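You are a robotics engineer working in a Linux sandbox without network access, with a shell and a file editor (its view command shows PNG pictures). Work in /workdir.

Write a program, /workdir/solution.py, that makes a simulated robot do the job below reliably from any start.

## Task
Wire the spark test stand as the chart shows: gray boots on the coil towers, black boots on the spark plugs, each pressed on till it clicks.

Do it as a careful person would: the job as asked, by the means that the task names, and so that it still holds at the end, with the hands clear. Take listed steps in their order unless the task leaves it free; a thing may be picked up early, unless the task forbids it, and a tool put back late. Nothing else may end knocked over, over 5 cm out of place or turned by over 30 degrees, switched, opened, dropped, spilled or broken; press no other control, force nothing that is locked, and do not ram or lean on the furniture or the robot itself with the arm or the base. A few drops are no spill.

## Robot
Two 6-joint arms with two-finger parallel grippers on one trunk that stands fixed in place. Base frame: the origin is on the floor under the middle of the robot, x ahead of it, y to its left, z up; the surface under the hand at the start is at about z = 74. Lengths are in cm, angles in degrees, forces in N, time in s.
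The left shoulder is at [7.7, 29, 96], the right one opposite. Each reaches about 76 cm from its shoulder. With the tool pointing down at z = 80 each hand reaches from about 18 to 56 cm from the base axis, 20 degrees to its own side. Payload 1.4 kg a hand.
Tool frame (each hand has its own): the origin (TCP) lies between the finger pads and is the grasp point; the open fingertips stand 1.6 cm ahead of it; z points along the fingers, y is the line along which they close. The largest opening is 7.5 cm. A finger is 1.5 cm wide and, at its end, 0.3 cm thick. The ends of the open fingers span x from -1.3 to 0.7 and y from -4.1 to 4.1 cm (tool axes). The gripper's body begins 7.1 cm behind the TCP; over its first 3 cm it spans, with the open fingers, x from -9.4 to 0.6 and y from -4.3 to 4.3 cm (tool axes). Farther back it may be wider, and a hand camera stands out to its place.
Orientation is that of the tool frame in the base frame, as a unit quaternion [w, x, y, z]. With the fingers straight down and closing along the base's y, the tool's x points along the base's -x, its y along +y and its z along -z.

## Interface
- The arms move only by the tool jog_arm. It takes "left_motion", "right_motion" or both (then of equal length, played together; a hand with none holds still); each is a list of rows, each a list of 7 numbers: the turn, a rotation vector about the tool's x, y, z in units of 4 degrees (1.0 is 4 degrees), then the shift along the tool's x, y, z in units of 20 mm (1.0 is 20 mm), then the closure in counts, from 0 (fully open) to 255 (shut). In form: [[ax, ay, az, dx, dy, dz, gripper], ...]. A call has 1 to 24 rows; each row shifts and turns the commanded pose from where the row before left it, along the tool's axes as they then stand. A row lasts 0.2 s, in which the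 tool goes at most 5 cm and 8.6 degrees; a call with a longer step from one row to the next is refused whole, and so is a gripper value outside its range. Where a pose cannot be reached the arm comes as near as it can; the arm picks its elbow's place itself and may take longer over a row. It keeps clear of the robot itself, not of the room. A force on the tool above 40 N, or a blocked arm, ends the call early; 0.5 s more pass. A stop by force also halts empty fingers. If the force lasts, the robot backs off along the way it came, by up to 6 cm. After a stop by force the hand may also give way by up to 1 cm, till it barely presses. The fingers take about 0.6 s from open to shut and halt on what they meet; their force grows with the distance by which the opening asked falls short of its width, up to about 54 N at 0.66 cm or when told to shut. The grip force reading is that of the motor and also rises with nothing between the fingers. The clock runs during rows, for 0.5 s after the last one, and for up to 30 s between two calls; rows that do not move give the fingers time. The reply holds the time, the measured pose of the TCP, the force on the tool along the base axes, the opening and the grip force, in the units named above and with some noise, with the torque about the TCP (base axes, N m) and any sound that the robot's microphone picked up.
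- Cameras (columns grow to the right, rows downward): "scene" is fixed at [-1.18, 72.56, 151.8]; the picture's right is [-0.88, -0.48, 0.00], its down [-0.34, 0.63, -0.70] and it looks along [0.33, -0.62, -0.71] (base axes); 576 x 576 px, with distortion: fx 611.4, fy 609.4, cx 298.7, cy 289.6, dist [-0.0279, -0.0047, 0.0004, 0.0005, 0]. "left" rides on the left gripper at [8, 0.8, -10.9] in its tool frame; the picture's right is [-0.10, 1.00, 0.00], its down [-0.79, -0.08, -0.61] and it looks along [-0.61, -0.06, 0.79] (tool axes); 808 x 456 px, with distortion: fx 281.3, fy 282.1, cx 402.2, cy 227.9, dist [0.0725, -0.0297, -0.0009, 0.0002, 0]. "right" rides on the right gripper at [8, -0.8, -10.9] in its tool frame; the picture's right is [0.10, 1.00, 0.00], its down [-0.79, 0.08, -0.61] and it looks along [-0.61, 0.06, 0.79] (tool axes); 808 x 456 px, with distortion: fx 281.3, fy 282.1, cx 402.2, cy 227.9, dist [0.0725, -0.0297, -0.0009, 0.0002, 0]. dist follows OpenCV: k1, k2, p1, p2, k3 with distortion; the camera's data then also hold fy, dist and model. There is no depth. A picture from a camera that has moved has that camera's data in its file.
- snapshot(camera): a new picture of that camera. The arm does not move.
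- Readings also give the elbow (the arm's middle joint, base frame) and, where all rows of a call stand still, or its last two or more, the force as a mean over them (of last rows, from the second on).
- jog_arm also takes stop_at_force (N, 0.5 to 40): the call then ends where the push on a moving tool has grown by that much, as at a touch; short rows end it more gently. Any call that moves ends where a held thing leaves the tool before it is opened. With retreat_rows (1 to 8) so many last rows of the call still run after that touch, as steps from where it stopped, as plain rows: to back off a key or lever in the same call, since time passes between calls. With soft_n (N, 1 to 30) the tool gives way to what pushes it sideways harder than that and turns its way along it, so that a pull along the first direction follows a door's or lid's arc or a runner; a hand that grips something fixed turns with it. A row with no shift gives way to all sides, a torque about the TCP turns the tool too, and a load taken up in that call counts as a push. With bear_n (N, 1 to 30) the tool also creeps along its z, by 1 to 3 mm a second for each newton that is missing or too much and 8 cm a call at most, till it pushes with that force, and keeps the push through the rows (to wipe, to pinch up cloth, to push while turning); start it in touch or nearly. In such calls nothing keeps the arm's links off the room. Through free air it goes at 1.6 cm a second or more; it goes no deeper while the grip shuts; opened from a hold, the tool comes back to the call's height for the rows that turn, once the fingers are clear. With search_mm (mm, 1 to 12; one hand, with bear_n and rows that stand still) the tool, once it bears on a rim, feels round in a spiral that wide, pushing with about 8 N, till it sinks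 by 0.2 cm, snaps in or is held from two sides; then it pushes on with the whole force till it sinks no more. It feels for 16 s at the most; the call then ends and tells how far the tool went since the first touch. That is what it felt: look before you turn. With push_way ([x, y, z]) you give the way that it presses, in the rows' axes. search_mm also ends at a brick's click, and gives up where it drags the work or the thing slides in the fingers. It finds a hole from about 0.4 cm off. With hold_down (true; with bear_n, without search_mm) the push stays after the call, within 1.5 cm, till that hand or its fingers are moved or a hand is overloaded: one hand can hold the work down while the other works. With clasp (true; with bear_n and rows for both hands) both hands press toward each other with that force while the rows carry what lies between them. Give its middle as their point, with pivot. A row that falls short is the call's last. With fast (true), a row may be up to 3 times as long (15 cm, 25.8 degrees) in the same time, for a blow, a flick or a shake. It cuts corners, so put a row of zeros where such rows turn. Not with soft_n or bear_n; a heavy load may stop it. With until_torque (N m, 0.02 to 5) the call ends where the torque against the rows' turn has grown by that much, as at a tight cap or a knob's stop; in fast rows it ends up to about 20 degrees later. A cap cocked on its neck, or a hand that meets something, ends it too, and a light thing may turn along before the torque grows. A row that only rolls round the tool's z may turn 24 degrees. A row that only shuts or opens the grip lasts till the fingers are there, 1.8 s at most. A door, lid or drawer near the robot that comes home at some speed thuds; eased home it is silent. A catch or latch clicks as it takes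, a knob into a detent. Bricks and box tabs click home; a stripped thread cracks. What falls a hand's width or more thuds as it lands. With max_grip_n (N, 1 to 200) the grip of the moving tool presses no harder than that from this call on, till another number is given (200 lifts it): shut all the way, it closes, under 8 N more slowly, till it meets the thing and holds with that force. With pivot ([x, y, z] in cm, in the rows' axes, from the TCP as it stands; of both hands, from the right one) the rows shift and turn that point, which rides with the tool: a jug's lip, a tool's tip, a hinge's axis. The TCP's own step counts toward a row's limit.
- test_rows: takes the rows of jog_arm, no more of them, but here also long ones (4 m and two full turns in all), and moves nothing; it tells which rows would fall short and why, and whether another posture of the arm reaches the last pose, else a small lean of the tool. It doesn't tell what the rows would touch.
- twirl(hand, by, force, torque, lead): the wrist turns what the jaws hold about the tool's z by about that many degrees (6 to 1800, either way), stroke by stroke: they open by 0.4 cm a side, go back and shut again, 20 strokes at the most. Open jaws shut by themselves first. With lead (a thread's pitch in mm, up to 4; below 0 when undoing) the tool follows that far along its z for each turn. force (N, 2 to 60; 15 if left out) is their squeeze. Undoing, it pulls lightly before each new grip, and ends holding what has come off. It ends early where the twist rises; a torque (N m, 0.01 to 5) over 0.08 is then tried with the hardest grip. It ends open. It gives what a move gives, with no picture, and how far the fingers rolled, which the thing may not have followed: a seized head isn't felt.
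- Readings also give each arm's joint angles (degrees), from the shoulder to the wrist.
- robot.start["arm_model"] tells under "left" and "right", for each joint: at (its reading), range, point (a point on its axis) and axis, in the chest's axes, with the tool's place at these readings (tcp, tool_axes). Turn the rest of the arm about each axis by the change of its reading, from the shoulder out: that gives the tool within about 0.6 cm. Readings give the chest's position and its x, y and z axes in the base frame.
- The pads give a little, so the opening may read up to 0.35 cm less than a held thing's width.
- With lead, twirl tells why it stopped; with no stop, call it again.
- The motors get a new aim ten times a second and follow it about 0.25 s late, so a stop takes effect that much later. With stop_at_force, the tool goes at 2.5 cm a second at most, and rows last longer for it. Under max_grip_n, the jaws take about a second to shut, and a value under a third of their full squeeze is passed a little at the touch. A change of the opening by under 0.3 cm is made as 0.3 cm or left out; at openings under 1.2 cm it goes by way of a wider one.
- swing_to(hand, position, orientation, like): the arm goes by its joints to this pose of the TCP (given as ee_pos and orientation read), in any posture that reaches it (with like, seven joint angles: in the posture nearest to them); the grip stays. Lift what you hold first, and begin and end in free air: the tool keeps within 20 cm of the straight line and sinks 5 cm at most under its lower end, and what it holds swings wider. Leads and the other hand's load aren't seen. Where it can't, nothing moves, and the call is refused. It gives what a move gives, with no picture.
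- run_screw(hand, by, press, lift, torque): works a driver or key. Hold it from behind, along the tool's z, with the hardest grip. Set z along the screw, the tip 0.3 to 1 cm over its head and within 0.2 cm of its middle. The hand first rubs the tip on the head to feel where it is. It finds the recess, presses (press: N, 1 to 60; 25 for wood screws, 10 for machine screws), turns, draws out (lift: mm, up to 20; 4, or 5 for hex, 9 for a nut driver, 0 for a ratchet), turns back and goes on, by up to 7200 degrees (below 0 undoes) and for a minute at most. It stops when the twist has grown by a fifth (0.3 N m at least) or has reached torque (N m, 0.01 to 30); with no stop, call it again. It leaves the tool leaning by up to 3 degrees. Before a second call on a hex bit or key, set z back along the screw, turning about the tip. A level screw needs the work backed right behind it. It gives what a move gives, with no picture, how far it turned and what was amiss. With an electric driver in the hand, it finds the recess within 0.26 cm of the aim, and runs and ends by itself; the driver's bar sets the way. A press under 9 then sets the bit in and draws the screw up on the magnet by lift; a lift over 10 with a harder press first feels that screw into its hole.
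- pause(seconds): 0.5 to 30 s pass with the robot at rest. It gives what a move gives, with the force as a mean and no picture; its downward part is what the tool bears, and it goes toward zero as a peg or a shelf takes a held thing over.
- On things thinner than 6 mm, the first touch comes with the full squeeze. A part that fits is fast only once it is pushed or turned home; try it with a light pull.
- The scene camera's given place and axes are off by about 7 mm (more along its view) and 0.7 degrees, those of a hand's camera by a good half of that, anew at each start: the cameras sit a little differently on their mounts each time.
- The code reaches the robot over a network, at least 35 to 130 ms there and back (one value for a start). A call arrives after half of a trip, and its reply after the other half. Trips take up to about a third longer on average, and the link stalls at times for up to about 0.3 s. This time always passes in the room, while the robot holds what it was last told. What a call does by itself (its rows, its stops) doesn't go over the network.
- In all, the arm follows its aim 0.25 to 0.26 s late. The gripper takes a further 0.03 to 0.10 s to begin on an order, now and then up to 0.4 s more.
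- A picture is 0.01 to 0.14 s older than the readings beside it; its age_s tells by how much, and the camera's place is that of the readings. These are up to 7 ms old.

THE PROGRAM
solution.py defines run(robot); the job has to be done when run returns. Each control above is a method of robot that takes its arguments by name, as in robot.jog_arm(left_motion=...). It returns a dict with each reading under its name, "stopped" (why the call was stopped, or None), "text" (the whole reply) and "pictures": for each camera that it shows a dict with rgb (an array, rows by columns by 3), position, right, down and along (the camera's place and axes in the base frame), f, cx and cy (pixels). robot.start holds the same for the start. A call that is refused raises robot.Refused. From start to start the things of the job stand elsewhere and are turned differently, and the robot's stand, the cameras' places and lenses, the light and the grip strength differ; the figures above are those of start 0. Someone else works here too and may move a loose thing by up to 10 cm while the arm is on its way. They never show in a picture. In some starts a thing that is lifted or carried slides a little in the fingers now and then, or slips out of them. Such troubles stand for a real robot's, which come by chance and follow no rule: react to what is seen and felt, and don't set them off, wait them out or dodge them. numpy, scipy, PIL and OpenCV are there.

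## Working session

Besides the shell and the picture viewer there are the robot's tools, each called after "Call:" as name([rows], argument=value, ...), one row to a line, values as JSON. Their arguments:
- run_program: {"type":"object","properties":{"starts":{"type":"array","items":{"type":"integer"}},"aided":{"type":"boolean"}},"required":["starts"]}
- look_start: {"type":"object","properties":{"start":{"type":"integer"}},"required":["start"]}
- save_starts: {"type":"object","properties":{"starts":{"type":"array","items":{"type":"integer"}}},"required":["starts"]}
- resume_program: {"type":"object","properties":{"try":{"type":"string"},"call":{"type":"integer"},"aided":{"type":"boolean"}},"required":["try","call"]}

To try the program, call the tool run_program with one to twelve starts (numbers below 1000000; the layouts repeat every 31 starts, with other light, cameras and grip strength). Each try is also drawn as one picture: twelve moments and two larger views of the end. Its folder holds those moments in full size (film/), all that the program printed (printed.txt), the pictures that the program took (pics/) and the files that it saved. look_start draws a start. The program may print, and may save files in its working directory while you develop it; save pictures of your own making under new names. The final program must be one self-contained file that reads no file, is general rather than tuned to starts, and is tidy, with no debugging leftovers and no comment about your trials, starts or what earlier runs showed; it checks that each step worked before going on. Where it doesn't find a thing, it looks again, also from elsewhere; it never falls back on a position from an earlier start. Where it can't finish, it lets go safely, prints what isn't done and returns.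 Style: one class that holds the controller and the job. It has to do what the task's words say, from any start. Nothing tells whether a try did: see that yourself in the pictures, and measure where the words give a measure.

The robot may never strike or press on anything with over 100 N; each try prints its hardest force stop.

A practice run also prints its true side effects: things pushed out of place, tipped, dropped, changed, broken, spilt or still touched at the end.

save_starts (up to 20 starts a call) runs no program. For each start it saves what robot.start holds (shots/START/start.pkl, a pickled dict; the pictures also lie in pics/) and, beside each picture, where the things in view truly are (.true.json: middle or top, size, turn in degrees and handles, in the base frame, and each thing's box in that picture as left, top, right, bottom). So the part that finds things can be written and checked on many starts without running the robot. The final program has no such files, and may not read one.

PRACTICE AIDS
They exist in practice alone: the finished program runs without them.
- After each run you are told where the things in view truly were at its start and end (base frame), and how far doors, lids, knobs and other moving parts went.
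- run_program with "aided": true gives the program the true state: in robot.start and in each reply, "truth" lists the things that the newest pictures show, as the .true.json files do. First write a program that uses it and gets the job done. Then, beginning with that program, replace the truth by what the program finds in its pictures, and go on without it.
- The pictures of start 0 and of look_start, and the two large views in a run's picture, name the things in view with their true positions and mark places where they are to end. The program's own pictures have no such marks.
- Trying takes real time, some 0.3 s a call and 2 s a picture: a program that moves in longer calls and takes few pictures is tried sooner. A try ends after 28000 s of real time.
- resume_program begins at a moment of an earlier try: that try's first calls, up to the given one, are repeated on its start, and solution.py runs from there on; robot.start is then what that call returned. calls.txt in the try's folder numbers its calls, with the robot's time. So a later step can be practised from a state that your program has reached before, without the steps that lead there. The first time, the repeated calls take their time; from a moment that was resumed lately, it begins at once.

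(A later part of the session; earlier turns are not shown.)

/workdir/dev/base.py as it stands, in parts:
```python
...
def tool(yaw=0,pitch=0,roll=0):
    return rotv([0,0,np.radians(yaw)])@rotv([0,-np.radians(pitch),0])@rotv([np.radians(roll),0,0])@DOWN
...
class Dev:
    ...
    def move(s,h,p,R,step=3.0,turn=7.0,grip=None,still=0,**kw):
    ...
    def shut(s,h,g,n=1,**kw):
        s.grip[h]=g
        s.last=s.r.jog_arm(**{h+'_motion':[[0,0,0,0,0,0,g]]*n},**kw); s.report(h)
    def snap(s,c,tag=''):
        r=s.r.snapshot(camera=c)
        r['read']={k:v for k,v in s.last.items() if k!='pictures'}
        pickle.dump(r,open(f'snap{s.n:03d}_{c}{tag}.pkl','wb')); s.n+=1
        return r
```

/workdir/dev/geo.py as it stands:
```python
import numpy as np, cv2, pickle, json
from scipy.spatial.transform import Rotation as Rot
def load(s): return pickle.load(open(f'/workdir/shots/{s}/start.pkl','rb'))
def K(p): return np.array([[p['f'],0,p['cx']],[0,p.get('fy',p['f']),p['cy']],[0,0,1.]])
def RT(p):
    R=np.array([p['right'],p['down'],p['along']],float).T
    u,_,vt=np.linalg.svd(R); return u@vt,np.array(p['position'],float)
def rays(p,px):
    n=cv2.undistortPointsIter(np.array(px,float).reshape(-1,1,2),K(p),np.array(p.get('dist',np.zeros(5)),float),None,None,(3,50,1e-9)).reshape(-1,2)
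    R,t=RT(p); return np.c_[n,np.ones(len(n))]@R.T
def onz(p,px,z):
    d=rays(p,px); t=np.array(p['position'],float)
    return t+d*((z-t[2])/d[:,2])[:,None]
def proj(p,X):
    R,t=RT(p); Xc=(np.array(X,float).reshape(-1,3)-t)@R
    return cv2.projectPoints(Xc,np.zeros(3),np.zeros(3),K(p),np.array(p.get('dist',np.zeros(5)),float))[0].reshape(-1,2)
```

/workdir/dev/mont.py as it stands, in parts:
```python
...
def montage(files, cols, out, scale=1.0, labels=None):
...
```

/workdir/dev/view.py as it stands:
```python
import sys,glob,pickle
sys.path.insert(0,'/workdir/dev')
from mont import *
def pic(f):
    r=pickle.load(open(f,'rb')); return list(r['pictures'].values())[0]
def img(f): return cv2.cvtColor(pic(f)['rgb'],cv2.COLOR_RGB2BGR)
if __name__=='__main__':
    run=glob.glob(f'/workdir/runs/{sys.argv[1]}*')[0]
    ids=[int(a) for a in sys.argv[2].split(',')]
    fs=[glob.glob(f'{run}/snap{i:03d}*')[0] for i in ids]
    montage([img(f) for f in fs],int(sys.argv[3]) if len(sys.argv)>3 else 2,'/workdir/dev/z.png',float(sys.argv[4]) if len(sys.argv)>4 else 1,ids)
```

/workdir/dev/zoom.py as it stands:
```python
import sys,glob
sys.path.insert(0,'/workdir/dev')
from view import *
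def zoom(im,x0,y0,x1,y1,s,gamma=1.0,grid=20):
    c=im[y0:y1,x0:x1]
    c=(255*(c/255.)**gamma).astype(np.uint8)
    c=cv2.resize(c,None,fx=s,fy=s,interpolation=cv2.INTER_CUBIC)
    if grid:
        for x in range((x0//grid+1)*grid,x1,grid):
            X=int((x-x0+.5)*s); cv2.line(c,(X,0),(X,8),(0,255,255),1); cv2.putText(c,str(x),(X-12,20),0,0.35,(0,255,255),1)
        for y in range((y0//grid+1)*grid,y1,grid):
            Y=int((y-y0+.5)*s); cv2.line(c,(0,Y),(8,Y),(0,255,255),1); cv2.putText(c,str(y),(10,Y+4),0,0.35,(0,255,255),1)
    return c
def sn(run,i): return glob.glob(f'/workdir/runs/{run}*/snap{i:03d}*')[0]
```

View /workdir/dev/z.png

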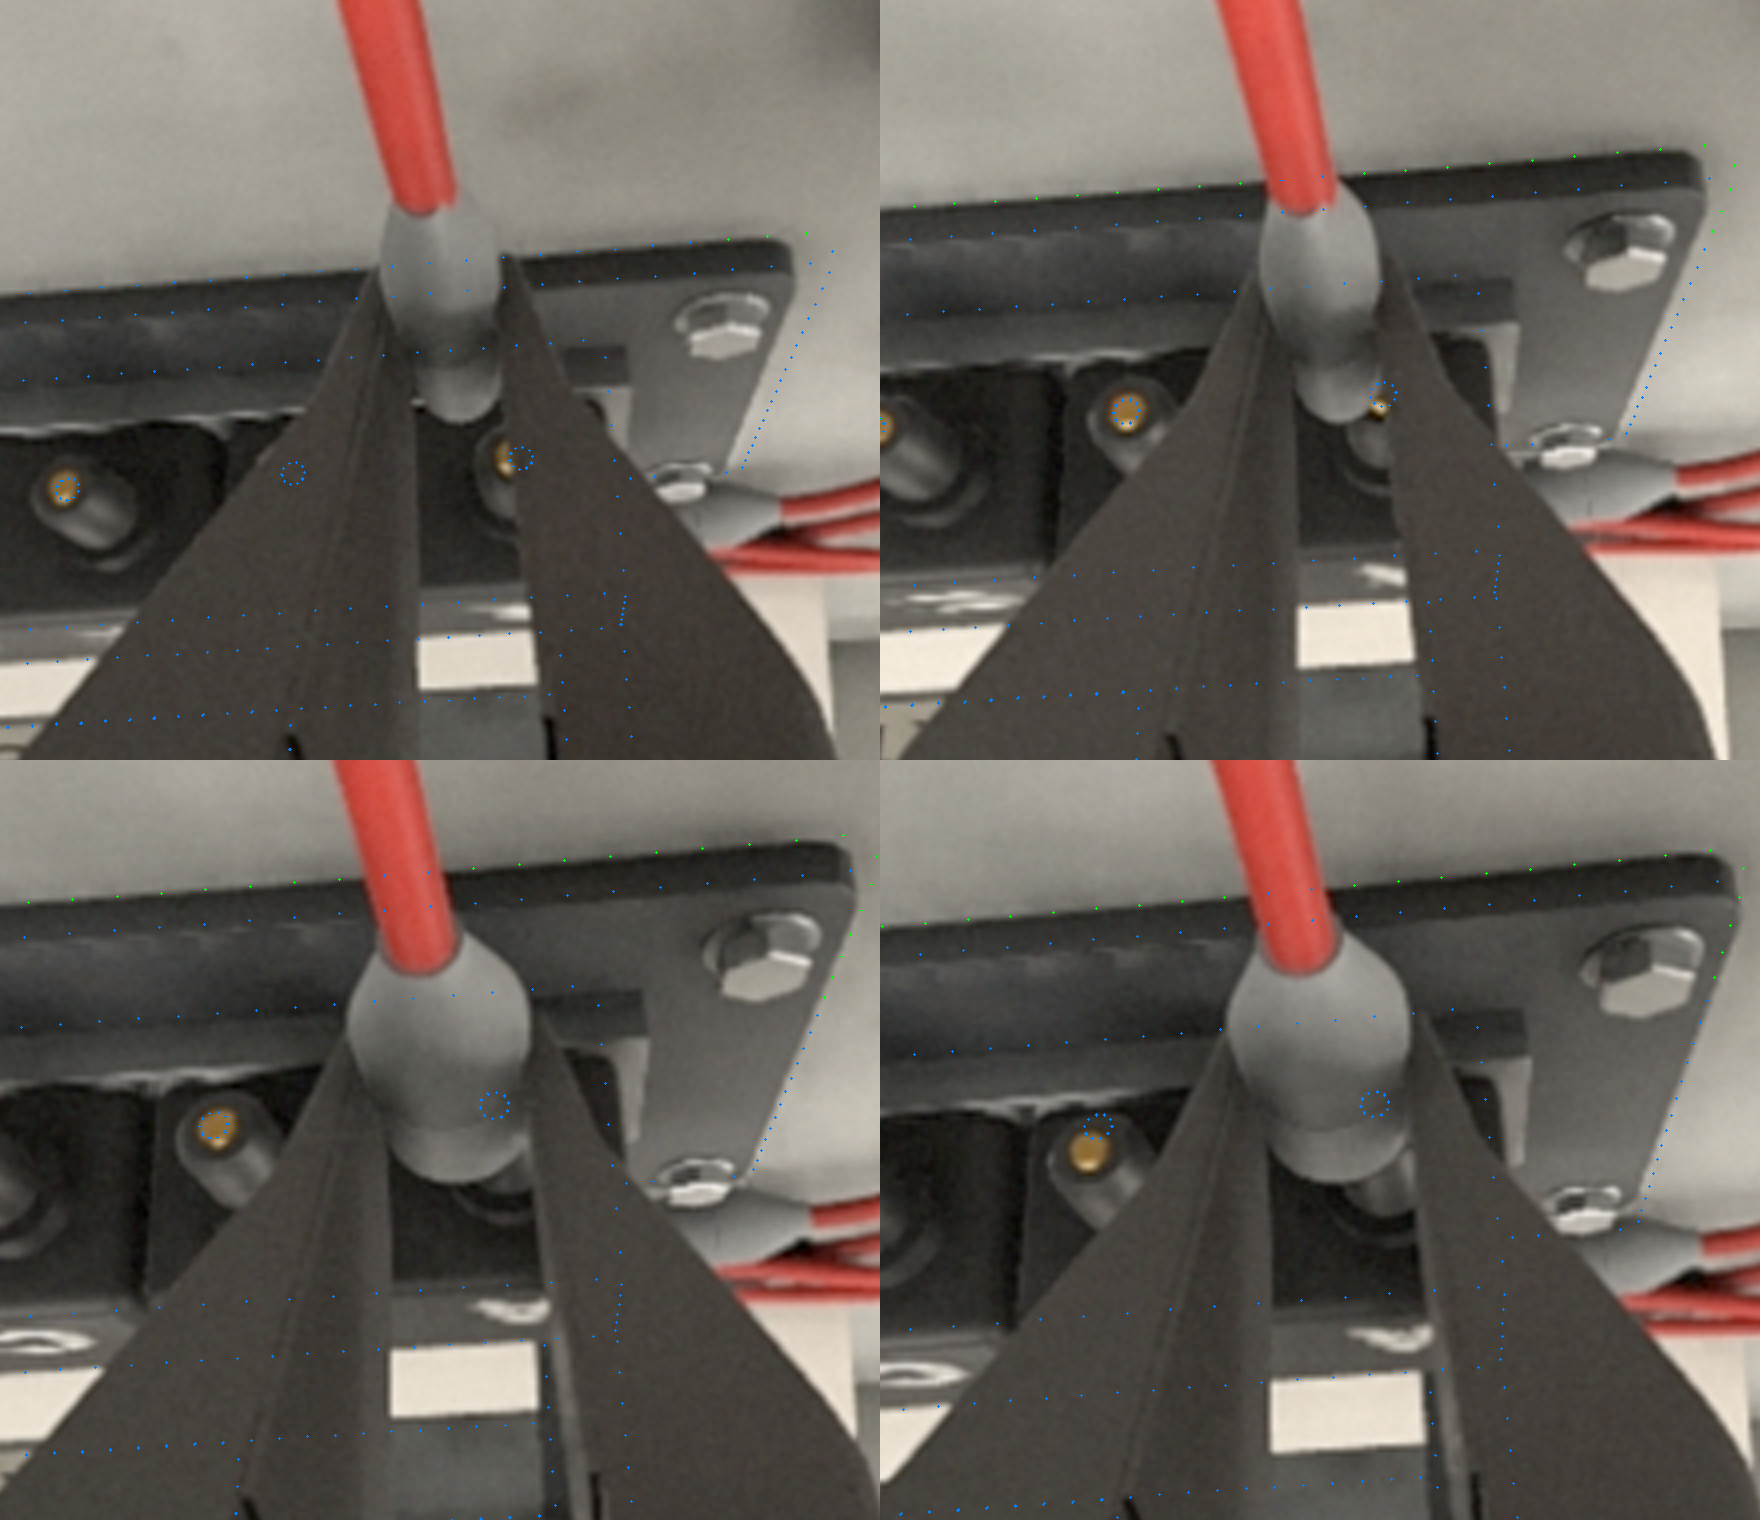

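```bash
cd /workdir; head -8 runs/006_start1/printed.txt; cat runs/005_start1/printed.txt | cut -c1-250; python3 dev/view.py 004 0,1,2,3,4,5,6,7,8,9,10,11,12,13,14,15,16,17,18,19,20 3 0.8; cat dev/fing2.py; cat dev/fing0.py
```

```text
dict_keys(['stopped', 'text', 't', 'left_ee_pos', 'left_orientation', 'left_force', 'left_mean force', 'left_moment', 'left_finger_gap', 'left_gripper_force', 'left_joint angles', 'left_elbow', 'right_ee_pos', 'right_orientation', 'right_force', 'right_mean force', 'right_moment', 'right_finger_gap', 'right_gripper_force', 'right_joint angles', 'right_elbow', "left joints allow a turn about the tool's z of", 'chest position', 'chest axes', 'pictures', 'arm_model'])
t=26.4 left at [38.02  7.64 78.78] err [0.02 0.04 0.08] rot [-0.3 -0.1  0.3] F [-1.2, 1.2, -0.2] gap 1.87 53.2 q [39.1, 27.2, 0.0, 120.1, 8.4, 108.4, 35.4] None []
t=27.5 left at [38.4   7.62 78.73] err [0.   0.02 0.03] rot [-0.3 -0.1  0.3] F [-2.5, 1.5, 0.4] gap 1.91 53.3 q [38.7, 27.8, 0.0, 119.3, 8.5, 108.2, 35.1] None []
t=28.7 left at [38.79  7.66 78.76] err [-0.01  0.06  0.06] rot [-0.3 -0.1  0.3] F [-3.8, 0.2, 0.8] gap 1.91 53.4 q [38.3, 28.2, 0.0, 118.5, 8.8, 108.1, 34.7] None []
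t=29.9 left at [39.23  7.64 78.79] err [0.03 0.04 0.09] rot [-0.3 -0.1  0.3] F [-2.1, 0.7, 0.6] gap 1.91 53.4 q [37.9, 28.6, 0.0, 117.6, 9.0, 107.9, 34.3] None []
t=31.1 left at [39.46  7.66 78.74] err [-0.14  0.06  0.04] rot [-0.2  0.1  0.2] F [-2.3, 0.6, 1.1] gap 1.91 53.0 q [37.6, 29.2, 0.0, 116.9, 9.3, 107.7, 34.0] None []
t=32.2 left at [39.54  7.67 78.6 ] err [-0.46  0.07 -0.1 ] rot [ 0.   1.2 -0.1] F [-4.2, 2.3, 1.2] gap 1.91 53.0 q [37.3, 29.9, 0.0, 115.7, 10.9, 107.1, 33.6] None []
t=33.4 left at [39.57  7.7  78.5 ] err [-0.83  0.1  -0.2 ] rot [ 0.3  1.9 -0.2] F [-6.1, 1.0, 1.9] gap 1.91 53.3 q [37.0, 30.3, 0.0, 115.0, 11.6, 106.6, 33.4] None []
t=1.6 right at [ 30.01 -17.84  88.  ] err [0.01 0.16 0.  ] rot [ 0.5 -0.  -0.2] F [0.2, -0.6, 2.7] gap 7.5 0.0 q [27.0, -5.0, 0.0, 132.6, 32.3, 92.0, 6.9] None []
t=5.2 left at [34.56 13.41 87.03] err [-0.04  0.11  0.03] rot [ 0.1 -0.1  0.2] F [-5.8, 1.0, 0.2] gap 3.7 0.2 q [22.9, 10.8, 0.0, 118.8, 38.7, 62.3, -66.1] None []
t=6.7 left at [34.61 13.29 79.03] err [ 0.01 -0.01  0.03] rot [ 0.1 -0.1  0. ] F [-0.2, -0.6, 0.2] gap 3.7 0.0 q [23.1, 21.6, 0.0, 126.6, 20.0, 62.3, -66.1] None []
t=8.3 left at [34.67 13.42 76.07] err [0.07 0.12 0.07] rot [ 0.2 -0.  -0. ] F [0.1, -0.8, 2.4] gap 3.7 0.2 q [22.8, 26.9, 0.0, 127.9, 13.6, 62.3, -66.3] None []
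t=9.3 left at [34.73 13.36 76.03] err [0.13 0.06 0.03] rot [ 0.2 -0.2  0. ] F [2.5, -0.6, -0.5] gap 1.22 52.4 q [23.0, 27.0, 0.0, 127.9, 13.4, 62.4, -66.2] None []
t=11.0 left at [34.72 13.45 81.02] err [0.12 0.15 0.02] rot [0.3 0.1 0.1] F [-1.5, 0.4, -2.5] gap 1.22 53.2 q [22.8, 18.7, 0.0, 124.8, 25.1, 62.3, -66.3] None []
t=12.9 left at [34.63 13.5  88.86] err [ 0.03  0.2  -0.14] rot [ 0.2 -0.  -0. ] F [1.4, -0.4, -1.1] gap 1.22 53.2 q [22.7, 9.4, 0.0, 116.0, 43.1, 62.3, -66.4] None []
t=15.1 left at [34.67 13.48 98.88] err [ 0.07  0.18 -0.12] rot [0.3 0.1 0.1] F [0.7, -0.9, -1.6] gap 1.22 52.6 q [22.7, 5.7, 0.0, 97.0, 66.0, 62.3, -66.4] None []
t=19.3 left at [30.11  7.66 97.04] err [0.11 0.06 0.04] rot [-0.4  0.1  0. ] F [-1.8, 1.8, -0.8] gap 1.22 53.2 q [48.6, -0.3, 0.0, 108.2, 51.0, 111.8, 44.6] None []
t=21.4 left at [29.95  7.66 87.12] err [-0.05  0.06  0.12] rot [-0.3  0.1  0.2] F [-1.2, -0.3, 1.6] gap 1.22 53.1 q [48.8, 5.6, 0.0, 125.6, 28.0, 111.9, 45.0] None []
t=23.6 left at [34.81  7.73 78.67] err [-0.19  0.13 -0.03] rot [0.  0.1 0.4] F [-2.2, 1.9, 0.1] gap 1.22 52.8 q [42.5, 23.5, 0.0, 126.1, 7.5, 109.7, 38.7] None []
t=25.1 left at [37.41  7.68 78.81] err [-0.09  0.08  0.11] rot [-0.3 -0.1  0.3] F [-1.3, 1.1, 0.3] gap 1.22 53.1 q [39.6, 26.4, 0.0, 121.3, 8.3, 108.6, 35.9] None []
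from fing1 import *
from scipy.sparse import lil_matrix
NOM={h:np.mean([nominal(s,h) for s in range(31)],0) for h in ('left','right')}
for h in NOM:
    u,_,vt=np.linalg.svd(NOM[h][:3,:3]); NOM[h][:3,:3]=u@vt
items=[]
for s in range(31):
    d=geo.load(s)
    for h in NOM: items.append([(s,h),View(d['pictures'][h]),7.5])
for i,g in ((7,7.5),(9,3.7),(10,1.89),(11,0)): items.append([(1,'left'),View(pic(sn('004',i))),g])
for i,g in ((0,3.7),(1,3.7),(2,1.22),(3,1.22)): items.append([(1,'left'),View(pic(sn('005',i))),g])
for i,g in ((17,7.5),(18,3.7),(19,1.89),(20,0)): items.append([(1,'right'),View(pic(sn('004',i))),g])
f=dict(F0); M={}
for k,v,g in items:
    if k not in M:
        v.pose=NOM[k[1]].copy(); q=ffit(v,f,g)
        if q>.7 or k[0]==1: M[k]=step_of(inverse(NOM[k[1]])@v.pose)
items=[i for i in items if i[0] in M]; keys=list(M); names=list(f)+['zt']
f['zt']=0
def fe(f,g):
    P,T,I=fedges(f,g); return P+[0,0,f['zt']]*(P[:,2:]>1.59)
for it in range(4):
    obs=[]
    for k,v,g in items:
        v.pose=NOM[k[1]]@nudge(M[k]); P,px,n,sg=fsetup(v,f,g); px=v.project(fe(f,g))
        pl,st=edge_peaks(*edge_profiles(v,px,n,sg,3,v.hidden)); ok=st[:,0]>.7
        obs.append((ok,px+n*pl[:,:1],n))
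    def res(x):
        ff=dict(zip(names,x)); out=[]
        for (k,v,g),(ok,u,n) in zip(items,obs):
            v.pose=NOM[k[1]]@nudge(x[len(names)+6*keys.index(k):][:6])
            out.append((((v.project(fe(ff,g))-u)*n).sum(1))[ok]/.4*(2 if g<7 else 1))
        m=x[len(names):].reshape(-1,6)
        return np.concatenate(out+[(m/[.005,.005,.005,.3,.3,.5]).ravel()*1.5,[(ff[n]-F0.get(n,0))/(.05 if n in('zt',) else .5) for n in names]])
    x0=np.r_[[f[n] for n in names],np.concatenate([M[k] for k in keys])]
    r0=res(x0); Sp=lil_matrix((len(r0),len(x0)),dtype=int); Sp[:,:len(names)]=1; a=0
    for (k,v,g),(ok,u,n) in zip(items,obs):
        j=len(names)+6*keys.index(k); Sp[a:a+ok.sum(),j:j+6]=1; a+=ok.sum()
    for j in range(6*len(keys)): Sp[a+j,len(names)+j]=1
    r=least_squares(res,x0,jac_sparsity=Sp,loss='soft_l1',x_scale='jac',max_nfev=15)
    f=dict(zip(names,r.x)); M={k:r.x[len(names)+6*i:][:6] for i,k in enumerate(keys)}
    print({n:round(float(v),3) for n,v in f.items()},np.median(np.abs(r.fun[:a]))*.4)
m=np.array(list(M.values()))*[57.3,57.3,57.3,1,1,1]; print(m.mean(0),m.std(0)); print(M[1,'left'],M[1,'right'])
pickle.dump((NOM,M,f),open('mounts.pkl','wb'))
from stand_fit import *
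from scipy.optimize import least_squares
from base import quat
def nominal(run_start,h):
    import geo
    d=geo.load(run_start); T=frame(quat(d[h+'_orientation']),d[h+'_ee_pos']); return inverse(T)@View(d['pictures'][h]).read
if __name__=='__main__':
  for h in ('left','right'):
    Ms=[nominal(s,h) for s in range(31)]; print(h,np.round(np.mean(Ms,0),4),np.std([m[:3,3] for m in Ms],0))
  def R(X_,Y_,row): return ((X_-1045+.5)/1.9-.5+100,(Y_-543*row+.5)/1.9-.5+170)
  def L(X_,Y_,row): return ((X_+.5)/1.9-.5+150,(Y_-543*row+.5)/1.9-.5+170)
  obs={'right':{('tip',-1):[R(1456,44,0),R(1534,594,1),R(1612,1143,2)],('tip',1):[R(1771,71,0),None,R(1619,1144,2)],
   ('k1',-1):[R(1408,105,0),R(1500,655,1),R(1588,1210,2)],('k1',1):[R(1822,140,0),R(1735,678,1),R(1645,1215,2)],
   ('k2',-1):[R(1183,275,0),R(1320,826,1),R(1460,1380,2)],('b',-1):[R(1078,408,0),R(1248,962,1),R(1420,1515,2)],
   ('k2',1):[R(2032,337,0),R(1908,874,1),R(1780,1408,2)],('b',1):[R(2067,392,0),R(1931,926,1),R(1791,1465,2)],
   ('rack',-1):[R(1596,385,0),R(1738,935,1),R(1880,1485,2)],('bi',1):[R(1928,382,0),R(1788,916,1),R(1648,1455,2)]},
   'left':{('tip',-1):[L(315,61,0),L(385,597,1),L(427,1137,2)],('tip',1):[L(608,35,0),L(534,584,1),L(489,1131,2)],
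   ('k1',-1):[L(262,128,0),L(345,660,1),L(397,1200,2)],('k1',1):[L(655,95,0),L(565,642,1),L(512,1187,2)],
   ('k2',-1):[L(66,298,0),L(180,830,1),L(256,1370,2)],('b',-1):[L(38,342,0),L(160,877,1),L(243,1412,2)],
   ('k2',1):[L(838,238,0),L(710,790,1),L(632,1335,2)],('b',1):[L(912,345,0),L(757,897,1),L(668,1447,2)]}}
  gaps={'right':[7.5,3.7,0],'left':[7.5,3.7,1.22]}
  for h in obs:
    v=View(pic(sn('004',7))); v.pose=nominal(1,h)
    for (n,s),us in obs[h].items():
        def res(p): return np.concatenate([v.project(p+[0,s*g/2,0])-u for g,u in zip(gaps[h],us) if u])
        r=least_squares(res,[0,0,0.]); print(h,n,s,np.round(r.x,2),np.round(np.abs(r.fun).max(),1))
```

View /workdir/dev/z.png

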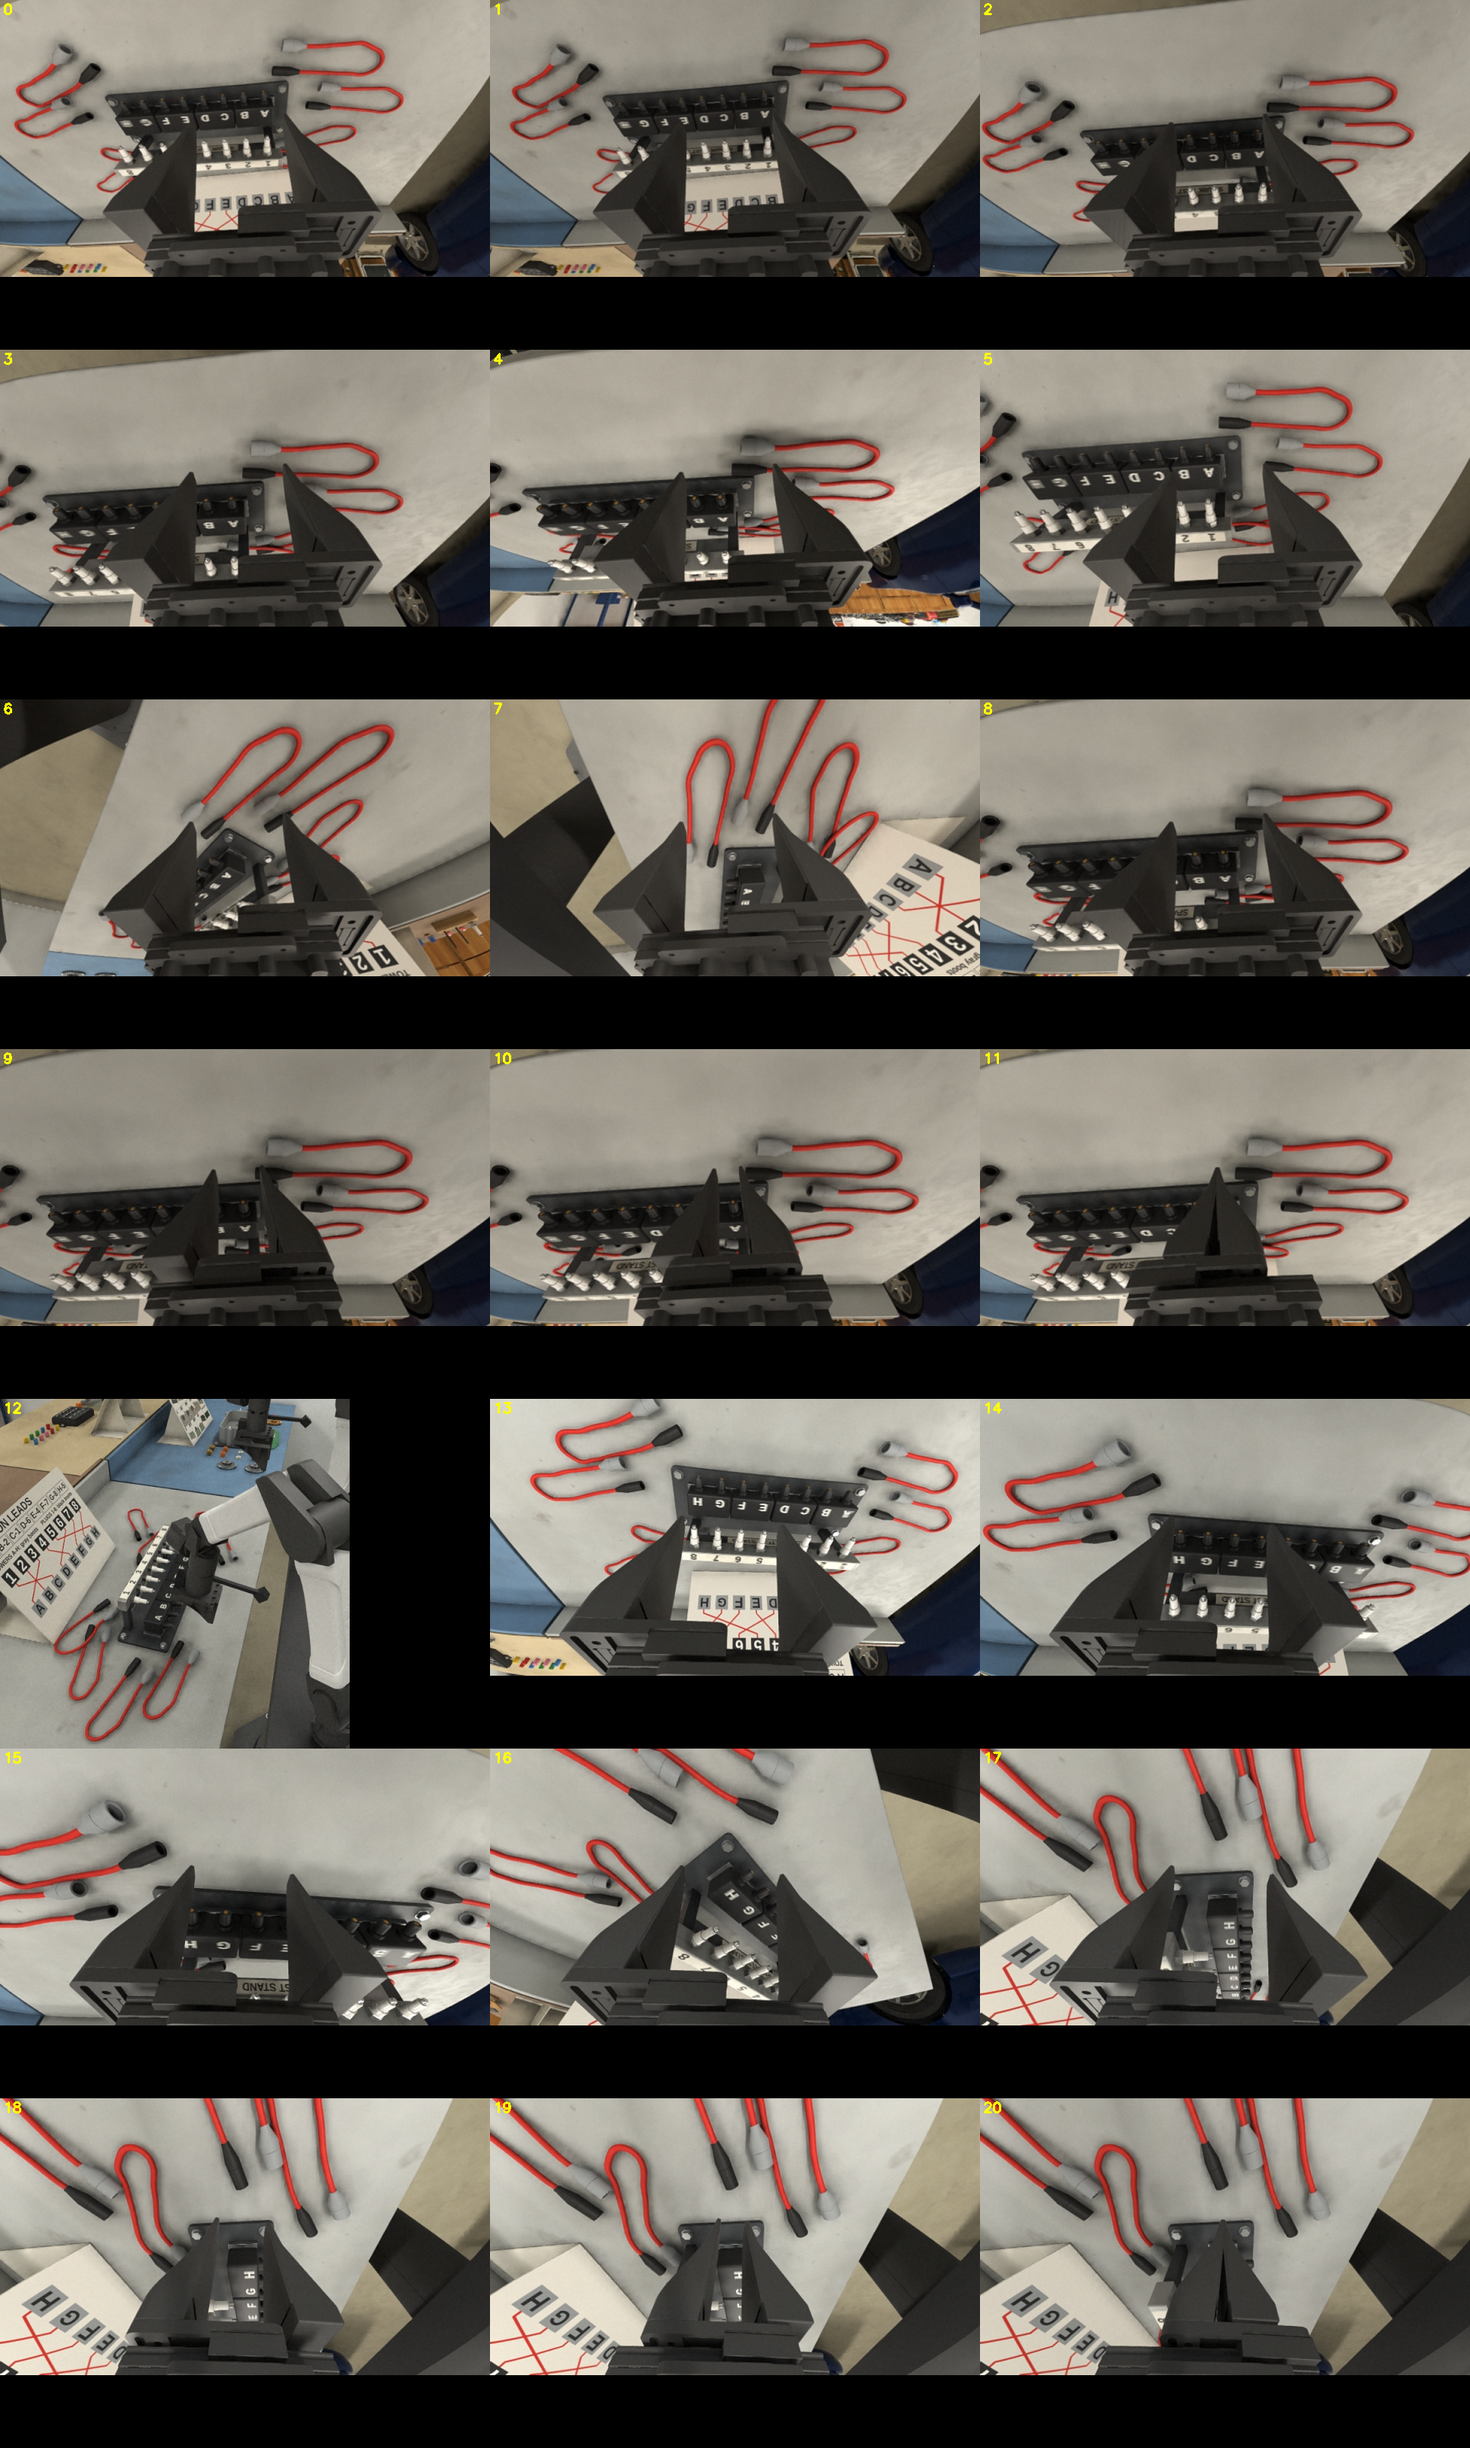

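```bash
cd /workdir; cat > dev/e4.py <<'E'
def run(robot):
    d=Dev(robot)
    R=tool(0,30); d.cmd['left']=(np.array([37.5,7.6,78.7]),R); d.grip['left']=255
    d.move('left',[38.8,8.15,78.7],R,still=2); d.snap('left')
    way=[float(v) for v in R.T@[1,0,0]]
    for n in (8,16,24):
        d.last=robot.jog_arm(left_motion=[[0,0,0,0,0,0,255]]*6,bear_n=n,push_way=way,search_mm=4)
        print(d.last['text']); d.snap('left')
        if 'click' in d.last['text']: break
    d.snap('scene')
    d.shut('left',150); d.snap('left')
E
cat dev/base.py dev/e4.py > solution.py
```

```text
(no output)
```

Call:
resume_program(try="005_start1", call=33)

```text
start 1: the program ran to its end; ended at 64 s after 11 calls; force stops 1, the hardest at 53 N; side effects: ht lead a is still touched; picture: runs/007_start1/film.png
truly, at the start (base frame, cm): red ignition lead middle [38.1, 23.1, 74.5]; gray boot middle [34.6, 13.7, 75.0], turned 18.0 degrees; black boot middle [38.9, 12.6, 74.9], turned 98.0 degrees; red ignition lead middle [38.6, -36.0, 74.5]; gray boot middle [32.9, -28.1, 75.0], turned 51.0 degrees; black boot middle [36.5, -25.5, 74.9], turned 58.0 degrees; red ignition lead middle [47.1, 30.9, 74.5]; gray boot middle [42.9, 21.7, 75.0], turned 14.0 degrees; black boot middle [47.2, 20.3, 74.9], turned 95.0 degrees; red ignition lead middle [46.8, -44.2, 74.5]; gray boot middle [41.9, -35.4, 75.0], turned -168.0 degrees; black boot middle [46.0, -33.7, 74.9], turned 35.0 degrees; red ignition lead middle [63.7, 14.8, 75.0]; gray boot middle [58.9, 6.7, 75.1], turned 1.0 degrees; black boot middle [62.6, 4.2, 74.9], turned 17.0 degrees; red ignition lead middle [59.1, -28.8, 74.5]
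truly, at the end (base frame, cm): red ignition lead middle [29.7, 10.4, 75.2]; gray boot middle [40.1, 8.1, 77.6], turned 178.0 degrees; black boot middle [38.7, 16.7, 74.9], turned 111.0 degrees; red ignition lead middle [38.6, -36.0, 74.5]; gray boot middle [32.9, -28.1, 75.0], turned 51.0 degrees; black boot middle [36.5, -25.5, 74.9], turned 58.0 degrees; red ignition lead middle [47.1, 30.9, 74.5]; gray boot middle [42.9, 21.7, 75.0], turned 14.0 degrees; black boot middle [47.2, 20.3, 74.9], turned 95.0 degrees; red ignition lead middle [46.8, -44.2, 74.5]; gray boot middle [41.9, -35.4, 75.0], turned -168.0 degrees; black boot middle [46.0, -33.7, 74.9], turned 35.0 degrees; red ignition lead middle [63.7, 14.8, 75.0]; gray boot middle [58.9, 6.7, 75.1], turned 1.0 degrees; black boot middle [62.6, 4.2, 74.9], turned 17.0 degrees; red ignition lead middle [59.1, -28.8, 74.5]
z of: [150.0, -80.0]
the left tool went since the first touch: [0.57, 0.01, 0.11]
chest position: [0.0, 0.0, 95.99]
chest axes: [[1.0, 0.0, 0.0], [0.0, 1.0, 0.0], [0.0, 0.0, 1.0]]
stopped in row 6 (left hand): it sank and bears again, or is held from two sides; the commanded pose is now the measured one
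t: 48.6
left_ee_pos: [41.24, 8.1, 79.06]
left_orientation: [0.098, 0.028, 0.994, 0.033]
left_force: [-7.4, -0.5, 18.4]
left_mean force: [-14.09, 2.83, 2.08]
left_moment: [0.06, -0.02, 0.09]
left_finger_gap: 1.91
left_gripper_force: 53.5
left_joint angles: [32.6, 42.5, 0.0, 89.5, 40.2, 99.0, 28.8]
left_elbow: [22.71, 19.28, 115.48]
right_ee_pos: [29.96, -17.82, 87.98]
right_orientation: [0.171, -0.17, 0.97, 0.034]
right_force: [-0.5, 0.6, 0.2]
right_mean force: [0.1, -0.06, -0.11]
right_moment: [0.04, 0.0, 0.01]
right_finger_gap: 7.5
right_gripper_force: 0.0
right_joint angles: [27.0, -5.0, 0.0, 132.7, 32.3, 92.0, 6.8]
right_elbow: [5.72, -30.1, 122.29]
left joints allow a turn about the tool's z of: [150.0, -90.0]
the left tool went since the first touch: [0.32, -0.09, 0.17]
chest position: [-0.05, 0.0, 95.99]
chest axes: [[1.0, 0.0, 0.0006], [0.0, 1.0, 0.0], [-0.0006, 0.0, 1.0]]
t: 62.3
left_ee_pos: [40.99, 8.2, 79.3]
left_orientation: [0.053, 0.025, 0.998, 0.018]
left_force: [-5.2, 2.5, 1.8]
left_mean force: [-16.53, 3.28, 3.11]
left_moment: [-1.04, -1.86, -0.05]
left_finger_gap: 1.91
left_gripper_force: 53.0
left_joint angles: [31.0, 44.8, 0.0, 85.0, 45.9, 94.7, 27.9]
left_elbow: [23.7, 19.41, 114.7]
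right_ee_pos: [29.96, -17.81, 87.98]
right_orientation: [0.171, -0.17, 0.97, 0.034]
right_force: [-0.8, -0.3, 0.6]
right_mean force: [0.01, 0.02, -0.05]
right_moment: [-0.02, 0.01, 0.0]
right_finger_gap: 7.5
right_gripper_force: 0.1
right_joint angles: [27.1, -5.0, 0.0, 132.7, 32.3, 92.0, 6.8]
right_elbow: [5.72, -30.1, 122.29]
left joints allow a turn about the tool's z of: [150.0, -90.0]
the left tool went since the first touch: [0.05, 0.05, 0.11]
chest position: [-0.02, 0.01, 95.99]
chest axes: [[1.0, -0.0001, 0.0003], [0.0001, 1.0, -0.0001], [-0.0003, 0.0001, 1.0]]
stops so far: 1, the hardest at 53 N
stopped in row 6 (left hand): the force on the tool passed its limit at 53 N (the readings are from after the stop); the commanded pose is now the measured one
t=64.0 left at [40.67  8.45 79.42] err [1.87 0.3  0.72] rot [ 3.2 24.5 -1.5] F [-0.4, 2.8, 2.0] gap 3.09 0.0 q [31.0, 44.6, 0.0, 85.1, 46.9, 95.0, 28.5] None ['stops so far: 1, the hardest at 53 N']
```

```bash
cd /workdir; grep -v '^right_\|^chest' runs/007_start1/printed.txt | cut -c1-260| head -60; cat > dev/t2.py <<'E'
import sys
from zoom import *
run=sys.argv[1]; ids=[int(a) for a in sys.argv[2].split(',')]
box=[int(a) for a in sys.argv[3].split(',')] if len(sys.argv)>3 else [260,110,540,330]
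montage([zoom(img(sn(run,i)),*box,float(sys.argv[4]) if len(sys.argv)>4 else 2,.7,0) for i in ids],3,'/workdir/dev/z.png',1,ids)
E
cd dev; python3 t2.py 007 0,1,2,3,4,5
```

```text
t=26.4 left at [38.71  8.22 78.73] err [-0.09  0.07  0.03] rot [-0.2 -0.   0.3] F [-1.9, 0.6, 0.5] gap 1.87 53.0 q [37.7, 27.6, 0.0, 119.6, 8.3, 107.8, 34.1] None []
t: 31.4
left_ee_pos: [40.61, 8.26, 78.85]
left_orientation: [0.221, 0.009, 0.975, 0.001]
left_force: [-3.6, 0.0, 0.2]
left_mean force: [-9.18, 2.66, 5.01]
left_moment: [0.05, 0.02, -0.01]
left_finger_gap: 1.91
left_gripper_force: 53.0
left_joint angles: [34.8, 31.7, 0.0, 110.9, 15.9, 104.2, 31.1]
left_elbow: [19.0, 20.9, 118.51]
left joints allow a turn about the tool's z of: [150.0, -80.0]
the left tool went since the first touch: [0.57, 0.01, 0.11]
stopped in row 6 (left hand): it sank and bears again, or is held from two sides; the commanded pose is now the measured one
t: 48.6
left_ee_pos: [41.24, 8.1, 79.06]
left_orientation: [0.098, 0.028, 0.994, 0.033]
left_force: [-7.4, -0.5, 18.4]
left_mean force: [-14.09, 2.83, 2.08]
left_moment: [0.06, -0.02, 0.09]
left_finger_gap: 1.91
left_gripper_force: 53.5
left_joint angles: [32.6, 42.5, 0.0, 89.5, 40.2, 99.0, 28.8]
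left_elbow: [22.71, 19.28, 115.48]
left joints allow a turn about the tool's z of: [150.0, -90.0]
the left tool went since the first touch: [0.32, -0.09, 0.17]
t: 62.3
left_ee_pos: [40.99, 8.2, 79.3]
left_orientation: [0.053, 0.025, 0.998, 0.018]
left_force: [-5.2, 2.5, 1.8]
left_mean force: [-16.53, 3.28, 3.11]
left_moment: [-1.04, -1.86, -0.05]
left_finger_gap: 1.91
left_gripper_force: 53.0
left_joint angles: [31.0, 44.8, 0.0, 85.0, 45.9, 94.7, 27.9]
left_elbow: [23.7, 19.41, 114.7]
left joints allow a turn about the tool's z of: [150.0, -90.0]
the left tool went since the first touch: [0.05, 0.05, 0.11]
stops so far: 1, the hardest at 53 N
stopped in row 6 (left hand): the force on the tool passed its limit at 53 N (the readings are from after the stop); the commanded pose is now the measured one
t=64.0 left at [40.67  8.45 79.42] err [1.87 0.3  0.72] rot [ 3.2 24.5 -1.5] F [-0.4, 2.8, 2.0] gap 3.09 0.0 q [31.0, 44.6, 0.0, 85.1, 46.9, 95.0, 28.5] None ['stops so far: 1, the hardest at 53 N']
```

View /workdir/dev/z.png

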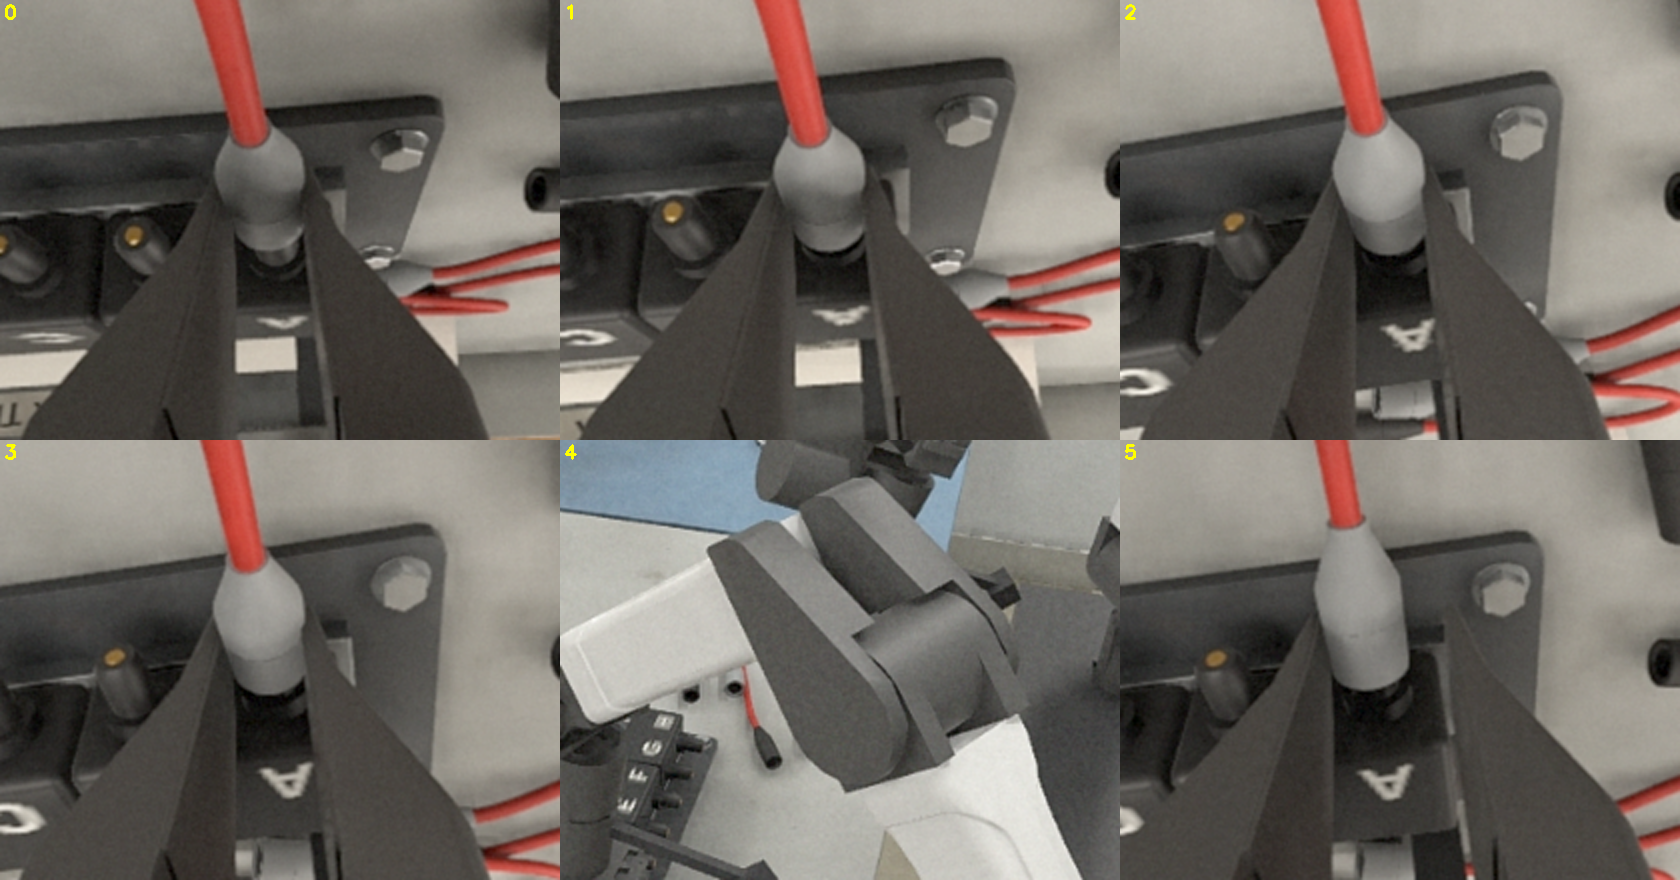

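```bash
cd /workdir/dev; python3 - <<'E'
import geo,numpy as np
for s in range(0,31,3):
    d=geo.load(s); print(s,d['chest position'],np.round(d['chest axes'],3).tolist(),d['left_ee_pos'],d['right_ee_pos'])
d=geo.load(1)
import pprint; pprint.pprint(d['arm_model'],width=200,compact=True)
print(d['text'])
E
```

```text
0 [0.01, 0.01, 96.01] [[1.0, -0.0, 0.0], [0.0, 1.0, 0.0], [0.0, 0.0, 1.0]] [30.49, 13.52, 101.05] [26.73, -45.18, 100.7]
3 [0.0, 0.01, 96.0] [[1.0, -0.0, 0.0], [0.0, 1.0, 0.0], [0.0, 0.0, 1.0]] [30.91, 29.88, 101.02] [29.03, -26.79, 101.02]
6 [-0.0, -0.01, 96.0] [[1.0, -0.0, 0.0], [0.0, 1.0, 0.0], [0.0, 0.0, 1.0]] [28.51, 42.54, 100.65] [30.95, -24.49, 101.02]
9 [-0.0, -0.01, 96.02] [[1.0, -0.0, 0.0], [0.0, 1.0, 0.0], [0.0, 0.0, 1.0]] [25.47, 47.14, 100.89] [26.58, -45.19, 100.84]
12 [-0.02, -0.0, 96.0] [[1.0, -0.0, 0.0], [0.0, 1.0, 0.0], [0.0, 0.0, 1.0]] [26.49, 45.95, 101.05] [25.86, -46.7, 101.03]
15 [-0.0, -0.01, 95.99] [[1.0, -0.0, 0.0], [0.0, 1.0, 0.0], [0.0, 0.0, 1.0]] [28.97, 41.95, 100.99] [29.22, -16.23, 101.02]
18 [0.0, 0.01, 96.0] [[1.0, -0.0, 0.0], [0.0, 1.0, 0.0], [0.0, 0.0, 1.0]] [25.62, 9.45, 101.02] [23.76, -48.62, 100.97]
21 [-0.02, 0.01, 96.0] [[1.0, -0.0, 0.0], [0.0, 1.0, 0.0], [0.0, 0.0, 1.0]] [23.64, 48.73, 100.94] [27.98, -43.13, 100.7]
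24 [-0.0, 0.02, 95.99] [[1.0, -0.0, 0.0], [0.0, 1.0, 0.0], [0.0, 0.0, 1.0]] [30.29, 13.98, 101.03] [27.24, -44.36, 100.93]
27 [0.01, -0.01, 96.01] [[1.0, -0.0, 0.0], [0.0, 1.0, 0.0], [0.0, 0.0, 1.0]] [26.45, 7.02, 101.03] [30.14, -14.6, 101.03]
30 [0.01, -0.02, 96.01] [[1.0, -0.0, 0.0], [0.0, 1.0, 0.0], [0.0, 0.0, 1.0]] [28.1, 2.56, 100.88] [28.8, -16.78, 101.04]
{'left': {'at': [47.1, 24.39, 0.0, 67.86, 87.66, 90.11, 46.96],
          'axis': [[0.0, 0.0, -1.0], [0.7325, 0.6808, 0.0], [0.0, 0.0, 0.0], [0.7325, 0.6808, 0.0], [0.7325, 0.6808, 0.0], [0.6808, -0.7325, 0.0016], [-0.0025, -0.0002, 1.0]],
          'point': [[6.0, 30.0, -4.09], [7.36, 28.53, 0.0], [7.36, 28.53, 0.0], [14.78, 20.55, 24.04], [31.61, 2.44, 29.08], [34.31, -0.46, 21.68], [31.63, 2.43, 18.15]],
          'range': [[-148.0, 173.0], [-88.0, 118.0], [0.0, 0.0], [2.0, 175.0], [-88.0, 88.0], [2.0, 178.0], [-118.0, 118.0]],
          'slides': [False, False, False, False, False, False, False],
          'tcp': [27.26, 2.45, 5.03],
          'tool_axes': [[-1.0, 0.0024, -0.0025], [0.0024, 1.0, 0.0002], [0.0025, 0.0002, -1.0]]},
 'right': {'at': [10.96, 6.57, 0.0, 90.76, 82.66, 89.75, 10.8],
           'axis': [[0.0, 0.0, 1.0], [-0.1901, 0.9818, 0.0], [0.0, 0.0, 0.0], [-0.1901, 0.9818, 0.0], [-0.1901, 0.9818, 0.0], [-0.9818, -0.1901, -0.0002], [-0.0006, 0.0043, -1.0]],
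           'point': [[6.0, -30.0, -4.09], [7.96, -29.62, 0.0], [7.96, -29.62, 0.0], [10.93, -29.04, 26.23], [35.54, -24.28, 29.05], [39.42, -23.53, 21.65], [35.54, -24.26, 18.12]],
           'range': [[-148.0, 173.0], [-88.0, 118.0], [0.0, 0.0], [2.0, 175.0], [-88.0, 88.0], [2.0, 178.0], [-118.0, 118.0]],
           'slides': [False, False, False, False, False, False, False],
           'tcp': [31.13, -24.22, 5.02],
           'tool_axes': [[-1.0, -0.0027, 0.0006], [-0.0027, 1.0, 0.0043], [-0.0006, 0.0043, -1.0]]}}
t: 0.0
left_ee_pos: [27.27, 2.44, 101.03]
left_orientation: [0.001, 0.002, 1.0, 0.0]
left_force: [-0.8, 0.8, 0.5]
left_moment: [0.02, -0.02, 0.0]
left_finger_gap: 7.5
left_gripper_force: 0.1
left_joint angles: [47.1, 24.4, 0.0, 67.9, 87.7, 90.1, 47.0]
left_elbow: [14.79, 20.5, 120.01]
right_ee_pos: [31.12, -24.22, 101.03]
right_orientation: [0.0, -0.001, 1.0, 0.002]
right_force: [-0.4, -0.5, -1.4]
right_moment: [0.01, 0.0, 0.0]
right_finger_gap: 7.5
right_gripper_force: 0.0
right_joint angles: [11.0, 6.6, 0.0, 90.8, 82.7, 89.8, 10.8]
right_elbow: [10.89, -29.0, 122.19]
chest position: [0.0, 0.0, 95.99]
chest axes: [[1.0, -0.0002, 0.0], [0.0002, 1.0, 0.0], [0.0, 0.0, 1.0]]
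```

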